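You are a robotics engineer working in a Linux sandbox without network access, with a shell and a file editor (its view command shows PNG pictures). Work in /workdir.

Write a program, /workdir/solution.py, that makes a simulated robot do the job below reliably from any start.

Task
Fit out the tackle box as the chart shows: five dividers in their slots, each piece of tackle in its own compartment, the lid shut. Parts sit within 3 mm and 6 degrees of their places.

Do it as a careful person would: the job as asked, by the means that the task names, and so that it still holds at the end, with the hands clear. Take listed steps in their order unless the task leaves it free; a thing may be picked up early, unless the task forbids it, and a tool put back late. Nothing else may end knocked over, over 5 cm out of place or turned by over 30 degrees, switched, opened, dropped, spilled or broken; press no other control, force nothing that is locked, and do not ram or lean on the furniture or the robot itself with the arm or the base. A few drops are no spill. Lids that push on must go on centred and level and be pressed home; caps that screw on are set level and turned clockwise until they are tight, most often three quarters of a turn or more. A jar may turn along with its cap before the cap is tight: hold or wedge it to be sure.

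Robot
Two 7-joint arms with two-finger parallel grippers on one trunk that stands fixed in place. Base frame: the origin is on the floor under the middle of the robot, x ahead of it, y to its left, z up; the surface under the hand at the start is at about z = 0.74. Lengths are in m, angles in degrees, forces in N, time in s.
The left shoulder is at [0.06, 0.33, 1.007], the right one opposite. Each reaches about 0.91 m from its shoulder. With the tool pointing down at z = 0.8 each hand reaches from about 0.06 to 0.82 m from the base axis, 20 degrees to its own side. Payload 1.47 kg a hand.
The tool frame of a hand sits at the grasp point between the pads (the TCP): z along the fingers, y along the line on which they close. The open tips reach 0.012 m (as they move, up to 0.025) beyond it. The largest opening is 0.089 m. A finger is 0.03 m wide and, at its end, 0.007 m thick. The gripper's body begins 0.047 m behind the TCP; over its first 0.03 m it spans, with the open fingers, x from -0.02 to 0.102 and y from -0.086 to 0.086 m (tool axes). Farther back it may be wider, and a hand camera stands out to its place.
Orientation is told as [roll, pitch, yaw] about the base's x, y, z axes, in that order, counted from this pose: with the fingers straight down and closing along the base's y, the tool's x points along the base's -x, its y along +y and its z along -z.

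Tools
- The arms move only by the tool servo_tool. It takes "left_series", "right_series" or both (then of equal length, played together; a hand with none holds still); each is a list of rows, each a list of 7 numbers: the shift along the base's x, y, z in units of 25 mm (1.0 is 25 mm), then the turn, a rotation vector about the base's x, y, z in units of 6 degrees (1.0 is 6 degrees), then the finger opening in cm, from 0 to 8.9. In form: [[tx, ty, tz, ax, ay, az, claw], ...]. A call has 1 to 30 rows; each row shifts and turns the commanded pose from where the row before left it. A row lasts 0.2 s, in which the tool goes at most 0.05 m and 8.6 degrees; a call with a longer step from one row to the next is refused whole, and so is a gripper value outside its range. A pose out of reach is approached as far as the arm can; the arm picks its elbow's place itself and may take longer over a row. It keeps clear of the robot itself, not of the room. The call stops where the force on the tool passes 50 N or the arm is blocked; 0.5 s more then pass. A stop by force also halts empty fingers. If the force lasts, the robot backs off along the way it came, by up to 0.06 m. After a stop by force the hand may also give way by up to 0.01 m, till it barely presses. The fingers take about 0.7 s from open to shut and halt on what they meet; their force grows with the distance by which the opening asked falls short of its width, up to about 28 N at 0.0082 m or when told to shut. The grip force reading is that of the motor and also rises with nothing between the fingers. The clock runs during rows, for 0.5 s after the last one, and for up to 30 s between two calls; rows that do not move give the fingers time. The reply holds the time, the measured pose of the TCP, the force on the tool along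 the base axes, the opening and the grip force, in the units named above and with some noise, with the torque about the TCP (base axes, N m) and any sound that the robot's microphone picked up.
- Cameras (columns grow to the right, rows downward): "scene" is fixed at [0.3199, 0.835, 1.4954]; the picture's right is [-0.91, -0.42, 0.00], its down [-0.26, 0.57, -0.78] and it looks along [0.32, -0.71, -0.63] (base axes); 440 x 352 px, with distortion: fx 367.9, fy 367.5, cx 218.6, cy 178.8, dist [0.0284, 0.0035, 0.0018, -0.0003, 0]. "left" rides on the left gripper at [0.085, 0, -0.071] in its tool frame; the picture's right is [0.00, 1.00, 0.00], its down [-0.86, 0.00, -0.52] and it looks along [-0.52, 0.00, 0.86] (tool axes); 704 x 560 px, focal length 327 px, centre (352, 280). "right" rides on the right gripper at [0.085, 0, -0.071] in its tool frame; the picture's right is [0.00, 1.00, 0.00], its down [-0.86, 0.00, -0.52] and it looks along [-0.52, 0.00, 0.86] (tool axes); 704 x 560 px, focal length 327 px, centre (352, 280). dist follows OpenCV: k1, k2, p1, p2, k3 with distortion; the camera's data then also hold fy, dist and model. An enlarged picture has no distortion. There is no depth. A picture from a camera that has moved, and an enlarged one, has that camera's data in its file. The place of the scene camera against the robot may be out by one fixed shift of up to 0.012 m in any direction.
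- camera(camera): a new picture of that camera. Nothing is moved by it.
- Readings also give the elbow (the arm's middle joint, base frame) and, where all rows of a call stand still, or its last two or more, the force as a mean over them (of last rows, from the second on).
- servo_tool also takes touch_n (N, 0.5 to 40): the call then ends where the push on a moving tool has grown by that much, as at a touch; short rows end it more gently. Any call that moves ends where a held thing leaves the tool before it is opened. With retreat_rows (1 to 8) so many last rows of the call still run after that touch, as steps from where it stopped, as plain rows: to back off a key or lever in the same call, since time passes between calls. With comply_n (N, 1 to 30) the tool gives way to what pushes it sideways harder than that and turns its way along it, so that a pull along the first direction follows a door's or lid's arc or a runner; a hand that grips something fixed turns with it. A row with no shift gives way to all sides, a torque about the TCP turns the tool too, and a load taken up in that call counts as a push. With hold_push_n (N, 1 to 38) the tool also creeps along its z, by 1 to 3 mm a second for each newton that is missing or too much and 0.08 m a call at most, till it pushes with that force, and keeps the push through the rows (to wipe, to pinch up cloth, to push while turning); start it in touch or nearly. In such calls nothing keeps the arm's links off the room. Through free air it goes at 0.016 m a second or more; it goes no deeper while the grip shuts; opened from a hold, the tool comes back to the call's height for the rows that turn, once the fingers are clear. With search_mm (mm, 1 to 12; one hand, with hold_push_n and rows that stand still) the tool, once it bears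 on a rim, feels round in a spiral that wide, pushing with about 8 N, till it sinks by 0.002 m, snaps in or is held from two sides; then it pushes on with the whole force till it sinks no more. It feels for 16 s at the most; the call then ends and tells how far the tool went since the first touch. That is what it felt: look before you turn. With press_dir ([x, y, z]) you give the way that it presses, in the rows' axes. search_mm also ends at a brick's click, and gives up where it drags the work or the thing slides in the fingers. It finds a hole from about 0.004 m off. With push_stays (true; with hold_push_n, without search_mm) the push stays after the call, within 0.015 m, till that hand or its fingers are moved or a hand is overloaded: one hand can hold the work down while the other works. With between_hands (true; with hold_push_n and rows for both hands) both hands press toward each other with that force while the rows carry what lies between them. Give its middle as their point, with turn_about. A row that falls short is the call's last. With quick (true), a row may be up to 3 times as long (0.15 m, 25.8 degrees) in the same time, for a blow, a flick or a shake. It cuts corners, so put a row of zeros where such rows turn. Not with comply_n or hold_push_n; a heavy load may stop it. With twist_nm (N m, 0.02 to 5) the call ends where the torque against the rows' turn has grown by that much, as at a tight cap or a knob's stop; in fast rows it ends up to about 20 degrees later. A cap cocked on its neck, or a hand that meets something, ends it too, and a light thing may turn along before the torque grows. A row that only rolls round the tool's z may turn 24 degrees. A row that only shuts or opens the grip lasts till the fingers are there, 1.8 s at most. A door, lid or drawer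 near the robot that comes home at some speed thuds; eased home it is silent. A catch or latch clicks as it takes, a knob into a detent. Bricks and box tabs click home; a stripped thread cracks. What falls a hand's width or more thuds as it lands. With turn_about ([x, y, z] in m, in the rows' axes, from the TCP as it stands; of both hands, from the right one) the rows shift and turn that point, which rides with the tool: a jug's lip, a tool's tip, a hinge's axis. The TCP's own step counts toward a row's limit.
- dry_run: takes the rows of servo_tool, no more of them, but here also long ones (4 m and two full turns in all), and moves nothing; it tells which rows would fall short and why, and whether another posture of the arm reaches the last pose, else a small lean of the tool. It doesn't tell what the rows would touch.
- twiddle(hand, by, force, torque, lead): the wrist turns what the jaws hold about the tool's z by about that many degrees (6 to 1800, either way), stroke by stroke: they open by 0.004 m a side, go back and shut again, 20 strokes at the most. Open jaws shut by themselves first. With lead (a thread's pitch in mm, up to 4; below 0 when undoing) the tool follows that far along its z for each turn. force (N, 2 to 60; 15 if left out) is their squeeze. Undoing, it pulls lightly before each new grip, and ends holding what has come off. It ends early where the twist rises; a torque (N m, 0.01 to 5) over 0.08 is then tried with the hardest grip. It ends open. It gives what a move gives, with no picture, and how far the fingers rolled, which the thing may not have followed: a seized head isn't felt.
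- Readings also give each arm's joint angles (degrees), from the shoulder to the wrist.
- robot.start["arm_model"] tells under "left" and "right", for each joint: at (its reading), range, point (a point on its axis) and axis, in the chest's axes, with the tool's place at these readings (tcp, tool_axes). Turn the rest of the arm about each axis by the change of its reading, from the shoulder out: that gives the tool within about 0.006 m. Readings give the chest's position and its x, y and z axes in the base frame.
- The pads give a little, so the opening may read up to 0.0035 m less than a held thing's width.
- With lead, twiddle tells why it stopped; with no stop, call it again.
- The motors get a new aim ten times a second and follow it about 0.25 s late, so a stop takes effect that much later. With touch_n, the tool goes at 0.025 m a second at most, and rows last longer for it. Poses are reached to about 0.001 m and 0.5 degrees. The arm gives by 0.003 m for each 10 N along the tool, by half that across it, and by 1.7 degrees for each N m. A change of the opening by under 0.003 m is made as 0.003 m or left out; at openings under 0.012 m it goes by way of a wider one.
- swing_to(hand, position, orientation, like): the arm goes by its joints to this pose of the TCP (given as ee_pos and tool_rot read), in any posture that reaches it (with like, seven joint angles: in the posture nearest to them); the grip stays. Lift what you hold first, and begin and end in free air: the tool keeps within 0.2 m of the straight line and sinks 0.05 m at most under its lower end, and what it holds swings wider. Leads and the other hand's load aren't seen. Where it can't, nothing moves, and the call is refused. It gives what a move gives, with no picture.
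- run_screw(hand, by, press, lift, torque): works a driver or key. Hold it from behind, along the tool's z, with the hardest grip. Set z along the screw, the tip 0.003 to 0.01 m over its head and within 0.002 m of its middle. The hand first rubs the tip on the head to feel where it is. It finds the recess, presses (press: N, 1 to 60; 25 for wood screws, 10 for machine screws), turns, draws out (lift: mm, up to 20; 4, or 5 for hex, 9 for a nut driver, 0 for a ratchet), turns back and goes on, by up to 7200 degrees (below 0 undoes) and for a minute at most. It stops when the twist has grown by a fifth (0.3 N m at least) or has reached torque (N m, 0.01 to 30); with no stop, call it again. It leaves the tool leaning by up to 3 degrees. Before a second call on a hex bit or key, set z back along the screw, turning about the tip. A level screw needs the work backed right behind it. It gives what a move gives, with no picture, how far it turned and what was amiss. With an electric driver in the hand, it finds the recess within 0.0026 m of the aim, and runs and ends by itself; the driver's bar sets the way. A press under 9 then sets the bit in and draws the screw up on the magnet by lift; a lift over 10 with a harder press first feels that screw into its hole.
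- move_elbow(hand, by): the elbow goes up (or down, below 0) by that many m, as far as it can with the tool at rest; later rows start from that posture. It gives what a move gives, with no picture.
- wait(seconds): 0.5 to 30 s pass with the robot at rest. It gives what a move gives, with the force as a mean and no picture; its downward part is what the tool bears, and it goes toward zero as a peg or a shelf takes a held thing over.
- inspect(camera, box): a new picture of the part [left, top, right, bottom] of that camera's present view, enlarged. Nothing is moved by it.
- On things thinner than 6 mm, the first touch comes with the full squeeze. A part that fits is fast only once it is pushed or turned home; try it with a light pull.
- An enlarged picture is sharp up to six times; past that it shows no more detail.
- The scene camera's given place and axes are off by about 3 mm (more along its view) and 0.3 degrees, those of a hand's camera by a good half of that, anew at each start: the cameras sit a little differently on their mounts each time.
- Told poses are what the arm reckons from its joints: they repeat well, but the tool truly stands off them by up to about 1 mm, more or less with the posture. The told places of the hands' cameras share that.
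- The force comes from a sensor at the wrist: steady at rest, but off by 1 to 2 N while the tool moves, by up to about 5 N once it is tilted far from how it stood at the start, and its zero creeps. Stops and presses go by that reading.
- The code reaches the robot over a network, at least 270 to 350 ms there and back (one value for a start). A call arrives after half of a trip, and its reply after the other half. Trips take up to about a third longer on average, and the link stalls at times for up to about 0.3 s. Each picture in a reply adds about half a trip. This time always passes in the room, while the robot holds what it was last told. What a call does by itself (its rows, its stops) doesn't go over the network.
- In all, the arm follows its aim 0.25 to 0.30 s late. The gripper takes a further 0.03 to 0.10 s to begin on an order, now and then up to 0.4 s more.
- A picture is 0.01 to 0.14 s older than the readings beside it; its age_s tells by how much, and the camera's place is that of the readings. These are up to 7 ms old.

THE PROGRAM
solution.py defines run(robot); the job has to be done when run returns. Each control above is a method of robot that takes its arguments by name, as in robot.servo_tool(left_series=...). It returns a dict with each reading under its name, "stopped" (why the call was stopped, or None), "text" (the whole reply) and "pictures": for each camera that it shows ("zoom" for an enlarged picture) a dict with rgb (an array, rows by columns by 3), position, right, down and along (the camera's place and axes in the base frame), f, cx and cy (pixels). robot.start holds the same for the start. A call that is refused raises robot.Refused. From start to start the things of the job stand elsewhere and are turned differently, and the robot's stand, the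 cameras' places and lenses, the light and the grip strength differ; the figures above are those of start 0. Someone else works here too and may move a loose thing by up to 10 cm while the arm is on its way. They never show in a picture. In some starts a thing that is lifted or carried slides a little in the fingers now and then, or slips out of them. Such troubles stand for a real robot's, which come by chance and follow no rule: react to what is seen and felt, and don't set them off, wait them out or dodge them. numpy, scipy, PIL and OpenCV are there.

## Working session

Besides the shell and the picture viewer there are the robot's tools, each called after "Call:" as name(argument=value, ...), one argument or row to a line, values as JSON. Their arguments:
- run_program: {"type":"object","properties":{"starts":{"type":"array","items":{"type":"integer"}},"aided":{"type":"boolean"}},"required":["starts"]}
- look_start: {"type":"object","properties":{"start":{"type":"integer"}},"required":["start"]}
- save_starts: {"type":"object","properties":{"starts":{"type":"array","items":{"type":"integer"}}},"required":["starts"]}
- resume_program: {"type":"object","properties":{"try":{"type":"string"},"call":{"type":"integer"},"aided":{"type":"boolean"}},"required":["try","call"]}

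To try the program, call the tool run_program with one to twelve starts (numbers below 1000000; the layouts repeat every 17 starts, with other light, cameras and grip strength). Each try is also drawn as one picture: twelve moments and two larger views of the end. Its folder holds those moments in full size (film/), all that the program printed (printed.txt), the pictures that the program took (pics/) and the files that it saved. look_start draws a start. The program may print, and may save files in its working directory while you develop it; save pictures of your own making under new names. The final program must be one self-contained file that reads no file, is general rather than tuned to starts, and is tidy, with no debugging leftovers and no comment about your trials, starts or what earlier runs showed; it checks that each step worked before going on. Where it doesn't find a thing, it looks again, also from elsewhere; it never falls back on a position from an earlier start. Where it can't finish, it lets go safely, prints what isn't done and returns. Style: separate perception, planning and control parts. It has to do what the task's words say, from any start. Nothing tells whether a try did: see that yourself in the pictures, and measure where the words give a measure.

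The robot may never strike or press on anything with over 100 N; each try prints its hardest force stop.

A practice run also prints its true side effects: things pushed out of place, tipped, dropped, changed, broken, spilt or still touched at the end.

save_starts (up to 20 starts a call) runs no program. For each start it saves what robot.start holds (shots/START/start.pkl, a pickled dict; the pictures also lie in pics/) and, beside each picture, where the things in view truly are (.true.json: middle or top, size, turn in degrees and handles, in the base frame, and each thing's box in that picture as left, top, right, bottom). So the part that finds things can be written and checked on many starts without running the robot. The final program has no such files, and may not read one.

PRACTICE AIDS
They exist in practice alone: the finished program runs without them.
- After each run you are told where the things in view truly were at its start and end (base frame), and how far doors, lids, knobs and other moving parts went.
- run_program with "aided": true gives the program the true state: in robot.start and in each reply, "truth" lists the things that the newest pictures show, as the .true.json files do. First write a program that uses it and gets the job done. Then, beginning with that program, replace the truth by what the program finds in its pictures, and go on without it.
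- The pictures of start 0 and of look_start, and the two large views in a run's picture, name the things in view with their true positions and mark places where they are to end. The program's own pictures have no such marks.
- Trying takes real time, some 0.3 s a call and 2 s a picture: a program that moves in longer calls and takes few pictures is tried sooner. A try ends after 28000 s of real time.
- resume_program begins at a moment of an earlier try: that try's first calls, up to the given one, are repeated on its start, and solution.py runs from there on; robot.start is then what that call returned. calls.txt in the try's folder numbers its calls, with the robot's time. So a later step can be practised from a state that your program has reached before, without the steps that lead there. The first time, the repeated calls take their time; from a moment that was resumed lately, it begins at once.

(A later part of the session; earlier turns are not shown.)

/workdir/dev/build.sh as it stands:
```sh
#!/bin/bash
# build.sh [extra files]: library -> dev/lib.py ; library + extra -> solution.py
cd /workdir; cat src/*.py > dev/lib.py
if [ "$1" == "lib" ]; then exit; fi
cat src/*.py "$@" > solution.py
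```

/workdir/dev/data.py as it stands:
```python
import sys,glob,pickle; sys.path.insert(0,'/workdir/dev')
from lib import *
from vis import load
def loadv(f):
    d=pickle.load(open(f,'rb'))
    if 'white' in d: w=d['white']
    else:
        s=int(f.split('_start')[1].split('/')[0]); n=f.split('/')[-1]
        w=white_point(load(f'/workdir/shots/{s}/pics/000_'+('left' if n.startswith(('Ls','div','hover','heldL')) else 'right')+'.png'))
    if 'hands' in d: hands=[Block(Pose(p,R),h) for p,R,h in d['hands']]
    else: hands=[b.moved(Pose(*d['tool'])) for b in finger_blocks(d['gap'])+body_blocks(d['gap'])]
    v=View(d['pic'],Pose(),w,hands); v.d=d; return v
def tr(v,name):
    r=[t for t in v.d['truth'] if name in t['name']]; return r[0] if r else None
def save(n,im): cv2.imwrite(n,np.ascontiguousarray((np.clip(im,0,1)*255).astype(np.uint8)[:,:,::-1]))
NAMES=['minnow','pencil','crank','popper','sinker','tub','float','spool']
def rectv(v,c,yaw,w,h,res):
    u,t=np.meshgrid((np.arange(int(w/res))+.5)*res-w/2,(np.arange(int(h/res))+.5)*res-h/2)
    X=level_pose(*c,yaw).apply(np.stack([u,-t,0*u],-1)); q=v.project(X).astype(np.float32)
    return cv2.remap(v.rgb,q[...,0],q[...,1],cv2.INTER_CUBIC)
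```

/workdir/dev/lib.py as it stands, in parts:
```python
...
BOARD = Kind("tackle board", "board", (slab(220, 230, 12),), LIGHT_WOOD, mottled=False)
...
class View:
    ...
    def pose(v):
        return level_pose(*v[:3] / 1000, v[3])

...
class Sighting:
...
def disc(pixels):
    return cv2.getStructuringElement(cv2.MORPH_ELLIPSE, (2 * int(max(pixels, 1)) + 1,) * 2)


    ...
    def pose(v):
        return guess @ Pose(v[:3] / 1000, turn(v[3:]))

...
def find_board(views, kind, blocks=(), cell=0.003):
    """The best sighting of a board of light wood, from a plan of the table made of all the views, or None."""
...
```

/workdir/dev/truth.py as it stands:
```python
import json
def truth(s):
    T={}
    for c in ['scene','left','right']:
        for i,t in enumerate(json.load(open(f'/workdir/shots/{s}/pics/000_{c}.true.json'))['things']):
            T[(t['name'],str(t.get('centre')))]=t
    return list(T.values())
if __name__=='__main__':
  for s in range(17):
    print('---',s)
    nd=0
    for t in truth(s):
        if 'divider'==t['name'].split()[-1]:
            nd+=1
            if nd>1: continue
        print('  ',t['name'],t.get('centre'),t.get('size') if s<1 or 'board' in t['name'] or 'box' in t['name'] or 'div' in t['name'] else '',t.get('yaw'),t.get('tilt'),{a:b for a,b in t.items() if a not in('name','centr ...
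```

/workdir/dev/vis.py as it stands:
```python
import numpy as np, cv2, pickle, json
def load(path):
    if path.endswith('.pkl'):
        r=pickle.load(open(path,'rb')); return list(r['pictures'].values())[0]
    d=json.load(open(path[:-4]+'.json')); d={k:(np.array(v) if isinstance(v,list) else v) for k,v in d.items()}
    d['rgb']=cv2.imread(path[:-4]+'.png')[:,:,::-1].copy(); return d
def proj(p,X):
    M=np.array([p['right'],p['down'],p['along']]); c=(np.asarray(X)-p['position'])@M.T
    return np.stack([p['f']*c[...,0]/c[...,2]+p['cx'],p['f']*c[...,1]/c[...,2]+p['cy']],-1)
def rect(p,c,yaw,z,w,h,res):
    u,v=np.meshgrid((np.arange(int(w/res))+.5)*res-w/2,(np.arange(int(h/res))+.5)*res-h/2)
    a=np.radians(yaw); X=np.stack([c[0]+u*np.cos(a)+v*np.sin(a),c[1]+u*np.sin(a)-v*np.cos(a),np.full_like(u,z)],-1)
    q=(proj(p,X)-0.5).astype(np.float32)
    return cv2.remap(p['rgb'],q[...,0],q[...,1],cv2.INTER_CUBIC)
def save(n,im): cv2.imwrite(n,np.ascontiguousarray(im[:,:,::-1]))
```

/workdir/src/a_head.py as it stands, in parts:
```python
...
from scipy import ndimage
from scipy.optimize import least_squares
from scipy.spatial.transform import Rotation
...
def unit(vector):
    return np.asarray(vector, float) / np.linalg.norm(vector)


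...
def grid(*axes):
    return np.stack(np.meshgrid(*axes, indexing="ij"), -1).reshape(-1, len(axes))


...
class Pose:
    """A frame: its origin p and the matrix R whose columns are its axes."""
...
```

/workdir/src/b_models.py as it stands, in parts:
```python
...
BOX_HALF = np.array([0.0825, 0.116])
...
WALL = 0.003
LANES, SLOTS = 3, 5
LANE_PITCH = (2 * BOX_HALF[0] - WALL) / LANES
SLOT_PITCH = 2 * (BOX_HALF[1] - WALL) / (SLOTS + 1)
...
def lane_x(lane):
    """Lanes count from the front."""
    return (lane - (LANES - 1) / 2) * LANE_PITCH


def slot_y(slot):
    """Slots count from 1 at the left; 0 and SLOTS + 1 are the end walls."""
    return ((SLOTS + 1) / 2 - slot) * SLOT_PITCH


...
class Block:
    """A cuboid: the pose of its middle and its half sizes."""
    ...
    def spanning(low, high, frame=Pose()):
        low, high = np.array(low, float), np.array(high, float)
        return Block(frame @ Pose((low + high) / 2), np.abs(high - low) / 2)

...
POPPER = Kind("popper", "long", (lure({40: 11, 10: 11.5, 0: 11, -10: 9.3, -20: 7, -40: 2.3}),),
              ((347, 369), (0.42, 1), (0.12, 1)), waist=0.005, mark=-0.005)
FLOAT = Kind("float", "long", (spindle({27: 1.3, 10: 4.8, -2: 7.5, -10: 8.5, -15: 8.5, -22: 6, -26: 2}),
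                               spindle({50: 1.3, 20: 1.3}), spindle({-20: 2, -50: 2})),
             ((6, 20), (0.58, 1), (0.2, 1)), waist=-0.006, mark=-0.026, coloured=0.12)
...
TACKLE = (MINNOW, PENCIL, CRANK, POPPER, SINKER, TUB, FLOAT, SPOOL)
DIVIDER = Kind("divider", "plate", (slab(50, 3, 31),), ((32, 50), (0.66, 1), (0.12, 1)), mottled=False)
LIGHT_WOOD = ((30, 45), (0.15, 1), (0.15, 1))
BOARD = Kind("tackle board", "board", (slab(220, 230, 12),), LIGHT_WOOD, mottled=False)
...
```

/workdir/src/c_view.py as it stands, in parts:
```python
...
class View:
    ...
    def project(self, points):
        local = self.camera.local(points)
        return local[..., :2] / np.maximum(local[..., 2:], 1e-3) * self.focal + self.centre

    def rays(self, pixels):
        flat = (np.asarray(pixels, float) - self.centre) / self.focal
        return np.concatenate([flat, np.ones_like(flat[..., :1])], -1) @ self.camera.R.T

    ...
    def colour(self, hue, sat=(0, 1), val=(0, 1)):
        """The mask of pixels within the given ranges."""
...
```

```bash
cd /workdir; cat > src/f_chart.py <<'E'

# ---- The chart -------------------------------------------------------------------------------------------------------

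@dataclass(frozen=True)
class Compartment:
    """The part of a lane between two slots; head is +1 where the thing in it points to the left, else -1."""
    lane: int
    left: int
    right: int
    head: int = 1

    @property
    def middle(self):
        return np.array([lane_x(self.lane), slot_y((self.left + self.right) / 2), 0.0])

    @property
    def half(self):
        return np.array([LANE_PITCH - WALL, SLOT_PITCH * (self.right - self.left) - WALL]) / 2


@dataclass(frozen=True, eq=False)
class Chart:
    """What the chart asks for, and the room that it takes up."""
    slots: list
    compartments: dict
    block: Block


def drawing_corners(view):
    """The corners of each pale green four-sided drawing in the picture."""
    green = cv2.morphologyEx(view.colour((60, 130), (0.1, 0.42), (0.33, 1)).astype(np.uint8), cv2.MORPH_OPEN, disc(1))
    for contour in cv2.findContours(cv2.morphologyEx(green, cv2.MORPH_CLOSE, disc(5)), cv2.RETR_EXTERNAL,
                                    cv2.CHAIN_APPROX_NONE)[0]:
        hull = cv2.convexHull(contour)
        corners = cv2.approxPolyDP(hull, 0.03 * cv2.arcLength(hull, True), True)[:, 0]
        if len(corners) == 4 and cv2.contourArea(contour) > max(5000, 0.7 * cv2.contourArea(hull)):
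            yield sharpen_corners(corners.astype(float), contour[:, 0].astype(float))


def sharpen_corners(corners, contour):
    """Where the lines meet that fit the contour along each of the four sides."""
    lines = []
    for start, end in zip(corners, np.roll(corners, -1, 0)):
        offsets = np.abs((contour - start) @ unit(end - start)[::-1] * [1, -1][0]) * 0 + np.abs(
            (contour - start) @ (unit(end - start)[::-1] * [1, -1]))
        *along, x, y = cv2.fitLine(contour[offsets < 4].astype(np.float32), cv2.DIST_HUBER, 0, 0.01, 0.01)[:, 0]
        lines.append(np.cross([x, y, 1], [x + along[0], y + along[1], 1]))
    meetings = np.cross(np.roll(lines, 1, 0), lines)
    return meetings[:, :2] / meetings[:, 2:]


def read_drawing(view, corners):
    """The slots and compartments in a drawing whose corners are front right, front left, back left, back right."""
    outline = (BOX_HALF - WALL) * [[-1, -1], [-1, 1], [1, 1], [1, -1]]
    to_picture = cv2.getPerspectiveTransform(outline.astype(np.float32), corners.astype(np.float32))

    def shown(mask, middle, half):
        points = grid(*(np.arange(m - h, m + h, 0.0005) for m, h in zip(middle, half)))
        columns, rows = cv2.perspectiveTransform(points[None], to_picture)[0].T
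        return points, ndimage.map_coordinates(mask.astype(np.uint8), [rows, columns], order=0) > 0

    def solid(colour):
        return cv2.morphologyEx(view.colour(*colour).astype(np.uint8), cv2.MORPH_OPEN, disc(2))

    yellow = view.colour((30, 55), (0.5, 1), (0.3, 1))
    if shown(yellow, (-BOX_HALF[0] - 0.006, 0), (0.006, 0.015))[1].mean() < 0.25:
        return None
    slots = [(lane, slot) for lane in range(LANES) for slot in range(1, SLOTS + 1)
             if shown(yellow, (lane_x(lane), slot_y(slot)), (0.018, 0.005))[1].mean() > 0.12]
    cells = []
    for lane in range(LANES):
        ends = [0, *(slot for row, slot in slots if row == lane), SLOTS + 1]
        cells += [Compartment(lane, left, right) for left, right in zip(ends, ends[1:])]
    inks = [solid(WHITE if kind is FLOAT else kind.colour) for kind in TACKLE]
    areas = np.array([[shown(ink, cell.middle[:2], cell.half - 0.002)[1].sum() for cell in cells] for ink in inks])
    kinds, places = linear_sum_assignment(-np.sqrt(areas))
    if len(kinds) < len(TACKLE) or areas[kinds, places].min() < 150:
        return None
    compartments = {}
    for kind, ink, cell in zip(TACKLE, inks, (cells[place] for place in places)):
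        points, body = shown(ink, cell.middle[:2], cell.half - 0.002)
        if kind is FLOAT:
            sign = -shown(view.colour(*kind.colour), cell.middle[:2], cell.half - 0.002)[1].astype(float)
        elif kind is POPPER:
            sign = shown(solid(WHITE), cell.middle[:2], cell.half - 0.002)[1]
        else:
            shade = shown(view.val < 0.6 * np.median(view.val[ink > 0]), cell.middle[:2], cell.half - 0.002)[1]
            spread = (points - points[body].mean(0)) / points[body].std(0)
            sign = shade & (np.linalg.norm(spread, axis=1) < 1.7)
        compartments[kind] = replace(cell, head=1 if (sign * (points[:, 1] - points[body, 1].mean())).sum() >= 0 else -1)
    return slots, compartments


def chart_block(view, corners):
    """The room that the chart and its stand take up."""
    outline = np.pad(DRAWING_HALF * [[-1, -1], [-1, 1], [1, 1], [1, -1]], ((0, 0), (0, 1)))
    _, rotation, position = cv2.solvePnP(outline, (corners - view.centre) / view.focal, np.eye(3), None,
                                         flags=cv2.SOLVEPNP_IPPE)
    sheet = view.camera @ Pose(position[:, 0], cv2.Rodrigues(rotation)[0])
    return Block.spanning((-0.14, -0.18, 0.003), (0.14, 0.18, -0.03), sheet)


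def read_chart(view):
    """The chart, or None where the view doesn't show all of it clearly."""
    for corners in drawing_corners(view):
        if cv2.contourArea(corners.astype(np.float32), oriented=True) < 0:
            corners = corners[::-1]
        for turned in (np.roll(corners, steps, 0) for steps in range(4)):
            reading = read_drawing(view, turned)
            if reading and len(reading[0]) == DIVIDER_COUNT:
                return Chart(*reading, chart_block(view, turned))
    return None
E
python - <<'E'
s=open('/workdir/src/f_chart.py').read()
s=s.replace('''np.abs((contour - start) @ unit(end - start)[::-1] * [1, -1][0]) * 0 + np.abs(
            (contour - start) @ (unit(end - start)[::-1] * [1, -1]))''','np.abs((contour - start) @ (unit(end - start)[::-1] * [1, -1]))')
open('/workdir/src/f_chart.py','w').write(s)
s=open('/workdir/src/a_head.py').read().replace("import least_squares","import least_squares, linear_sum_assignment"); open('/workdir/src/a_head.py','w').write(s)
s=open('/workdir/src/b_models.py').read().replace("LIGHT_WOOD = ","DIVIDER_COUNT = 5\nDRAWING_HALF = np.array([0.0965, 0.137])\nWHITE = ((0, 360), (0, 0.12), (0.45, 1))\nLIGHT_WOOD = "); open('/workdir/src/b_models.py','w').write(s)
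E
dev/build.sh lib; cat > dev/t_chart.py <<'E'
import sys,time; sys.path.insert(0,'dev')
from data import *
ims=[]
for s in (0,1,4,6):
  for n in ('Ls0','Ls1','Ls2'):
    v=loadv(f'runs/007_start{s}/{n}.pkl'); c=read_chart(v); C=list(drawing_corners(v))
    if c: print(s,n,c.slots,[(k.name[:3],m.lane,m.left,m.right,m.head) for k,m in c.compartments.items()],c.block.pose.p.round(3),c.block.pose.R[:,2].round(2))
    else: print(s,n,None,len(C))
    im=np.ascontiguousarray(v.rgb.astype(np.float32))
    for q in C: cv2.polylines(im,[q.round().astype(np.int32)],True,(1,0,0),1)
    if c:
        for q in v.project(c.block.corners()): cv2.circle(im,tuple(q.round().astype(int).tolist()),4,(0,1,1),-1)
    if n=='Ls2': ims.append(im[::-1,::-1][:400])
save('dev/a.png',np.vstack([np.hstack(ims[:2]),np.hstack(ims[2:])]))
E
python dev/t_chart.py; grep -h -i chart runs/007_start*/printed.txt | head -3
```

```text
0 Ls0 None 1
0 Ls1 None 1
0 Ls2 [(0, 1), (0, 4), (1, 2), (1, 5), (2, 3)] [('min', 2, 0, 3, 1), ('pen', 2, 3, 6, 1), ('cra', 1, 0, 2, 1), ('pop', 1, 2, 5, 1), ('sin', 1, 5, 6, 1), ('bea', 0, 0, 1, 1), ('flo', 0, 1, 4, 1), ('lea', 0, 4, 6, 1)] [0.85  0.323 0.887] [-0.85  0.21  0.48]
1 Ls0 None 1
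1 Ls1 None 1
1 Ls2 None 1
4 Ls0 None 0
4 Ls1 None 1
4 Ls2 None 1
6 Ls0 None 1
6 Ls1 None 1
6 Ls2 [(0, 1), (0, 4), (1, 2), (1, 5), (2, 3)] [('min', 2, 0, 3, 1), ('pen', 2, 3, 6, 1), ('cra', 1, 0, 2, 1), ('pop', 1, 2, 5, 1), ('sin', 1, 5, 6, 1), ('bea', 0, 0, 1, 1), ('flo', 0, 1, 4, 1), ('lea', 0, 4, 6, 1)] [0.839 0.301 0.891] [-0.83  0.21  0.51]
```

View /workdir/dev/a.png

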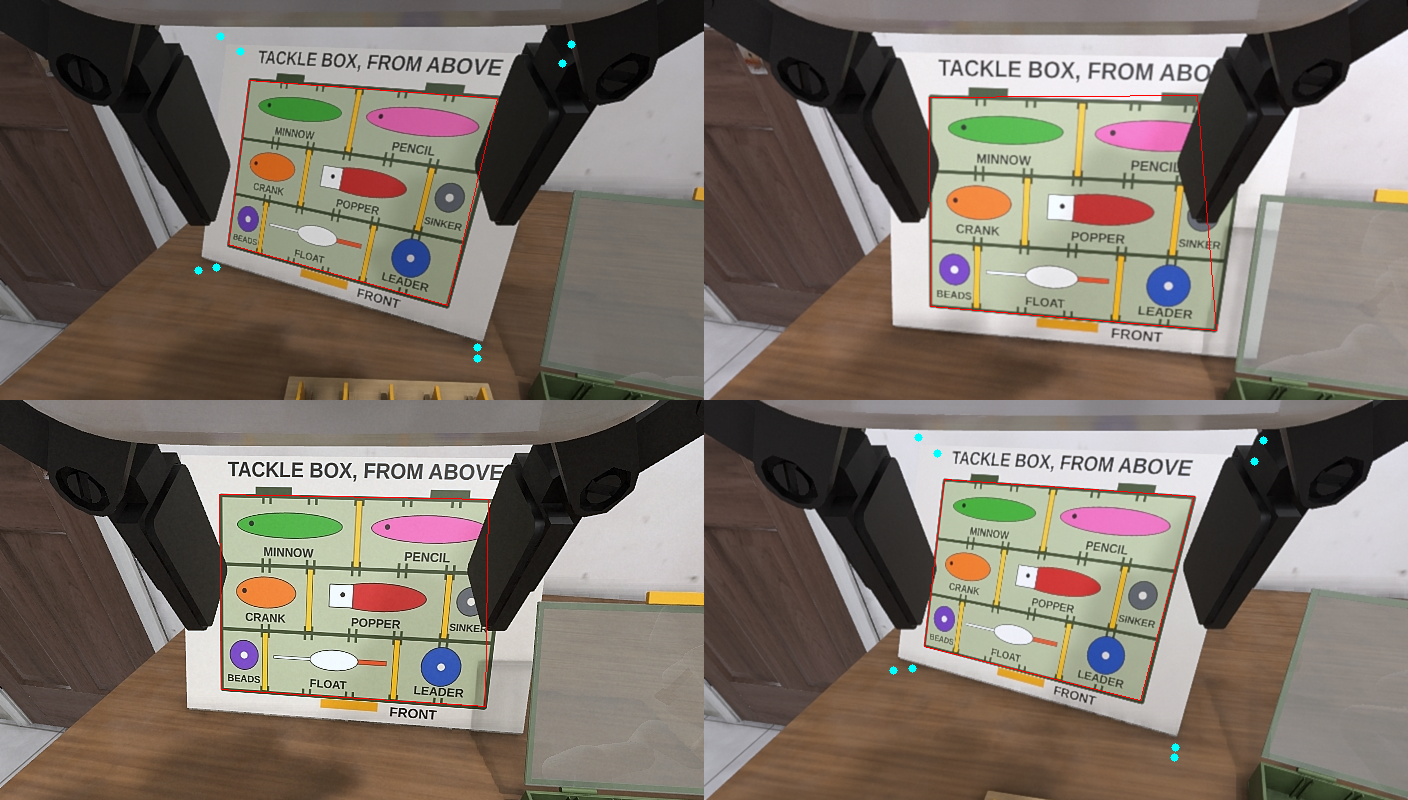

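```bash
cd /workdir; python - <<'E'
import sys,time; sys.path.insert(0,'dev')
from data import *
for s in (0,6,4):
    P=[]
    V=[loadv(f'runs/007_start{s}/{n}.pkl') for n in ('Ls1','Ls2')]
    C=[list(drawing_corners(v))[0] for v in V]
    C=[c[np.argsort(c[:,1])[:2]] for c in C]; C=[c[np.argsort(c[:,0])] for c in C]
    for k in range(2):
        A=np.zeros((3,3)); b=np.zeros(3)
        for v,c in zip(V,C):
            r=unit(v.rays(c[k])); M=np.eye(3)-np.outer(r,r); A+=M; b+=M@v.camera.p
        P.append(np.linalg.solve(A,b))
    print(s,np.round(P,3),np.linalg.norm(P[0]-P[1]))
v=loadv('runs/007_start4/Ls2.pkl')
for n,(x,y) in dict(float=(333,260),sinker=(462,202),bar=(358,130),tab=(348,304),bg=(300,170),popper=(390,198),head=(335,190),beads=(236,254),crank=(275,193),pencil=(430,123)).items():
    i,j=559-(y),703-x; print(n,v.hue[i,j].round(),v.sat[i,j].round(2),v.val[i,j].round(2))
E
```

```text
0 [[0.809 0.192 0.765]
 [0.872 0.503 0.777]] 0.3172984313524351
6 [[0.814 0.171 0.759]
 [0.878 0.494 0.763]] 0.32958601218576555
4 [[0.704 0.203 0.781]
 [0.185 0.136 1.247]] 0.7009190702779396
float 215.0 0.07 1.02
sinker 213.0 0.08 0.46
bar 47.0 0.65 0.95
tab 40.0 0.86 0.88
bg 82.0 0.13 0.81
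popper 1.0 0.72 0.77
head 217.0 0.07 1.03
beads 263.0 0.61 0.79
crank 25.0 0.75 0.95
pencil 324.0 0.48 0.95
```

```bash
cd /workdir; grep -n -i -B1 -A22 'lidside' dev/e3.py | tail -32; grep -i -E 'lid' runs/006_start10/printed.txt | cut -c1-220 | tail -22; python - <<'E'
import sys; sys.path.insert(0,'dev')
from data import *
from truth import truth
ims=[]
for s in (0,4):
    V=[loadv(f'runs/007_start{s}/{n}.pkl') for n in ('Rs2','Rs3','pencil0','sinker0')]; r=find_board(V,BOARD)
    im=np.ascontiguousarray(rectv(V[1 if s==0 else 0],[*r.pose.p[:2],0.759],r.pose.yaw,0.24,0.24,0.0004).astype(np.float32))
    for k in range(-100,101,20):
        cv2.line(im,(300+int(k*2.5),0),(300+int(k*2.5),600),(0,.6,.6) if k else (1,1,0),1); cv2.line(im,(0,300+int(k*2.5)),(600,300+int(k*2.5)),(0,.6,.6) if k else (1,1,0),1)
    ims.append(im); print(r.pose.yaw)
v=loadv('runs/006_start10/lidside.pkl') if 'pic' in pickle.load(open('runs/006_start10/lidside.pkl','rb')) else None
save('dev/a.png',np.hstack(ims))
E
```

```text
29-        a=np.radians(a); return box.apply([0.0845-r*np.cos(a)+off*np.sin(a),-0.08,0.001+r*np.sin(a)+off*np.cos(a)])
30:    R.move(tool_pose(box.apply([0.1,-0.25,0.17]),box.yaw+90)); keep('lidside',R.look(lidp(125,0.1),1.5))
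31-    R.move(tool_pose(lidp(125,0.15,0.035)+[0,0,0.07],box.yaw-90),gap=0.0); show(R)
32-    R.move(tool_pose(lidp(125,0.15,0.035)+[0,0,0.024],box.yaw-90),step=0.01,touch_n=3); show(R)
33-    for a in (115,105,95,85,75,60,45,30,15,5):
34-        R.move(tool_pose(lidp(a,0.145,0.012)+[0,0,0.024],box.yaw-90,0),step=0.01,touch_n=8); show(R,a); rig.call('camera',camera='scene');print([t['now'] for t in T(rig,'lid')],T(rig,'tackle box')[0]['centre'])
35-    R.move(tool_pose(lidp(0,0.145,-0.004)+[0,0,0.024],box.yaw-90,0),step=0.003,touch_n=20); show(R,'press');rig.call('camera',camera='scene');print(T(rig,'lid'))
36-    R.move(R.pose.raised(0.1)); R.move(tool_pose(box.apply([-0.05,0,0.12]),box.yaw),gap=0.088); keep('shut',R.look());print(T(rig,'lid'))
[{'name': 'tackle box lid', 'centre': [0.478, -0.005, 0.778], 'handles': [[0.391, 0.0, 0.779]], 'moves': 'turns', 'axis': [0.06, 1.0, 0.0], 'pivot': [0.564, -0.01, 0.777], 'now': -0.0, 'shut_open': [0.0, 125.0]}]
[{'name': 'tackle box lid', 'centre': [0.478, -0.005, 0.778], 'handles': [[0.391, 0.0, 0.779]], 'moves': 'turns', 'axis': [0.06, 1.0, 0.0], 'pivot': [0.564, -0.01, 0.777], 'now': -0.0, 'shut_open': [0.0, 125.0]}]
-0.5546088826577745
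-0.29078868918476003
```

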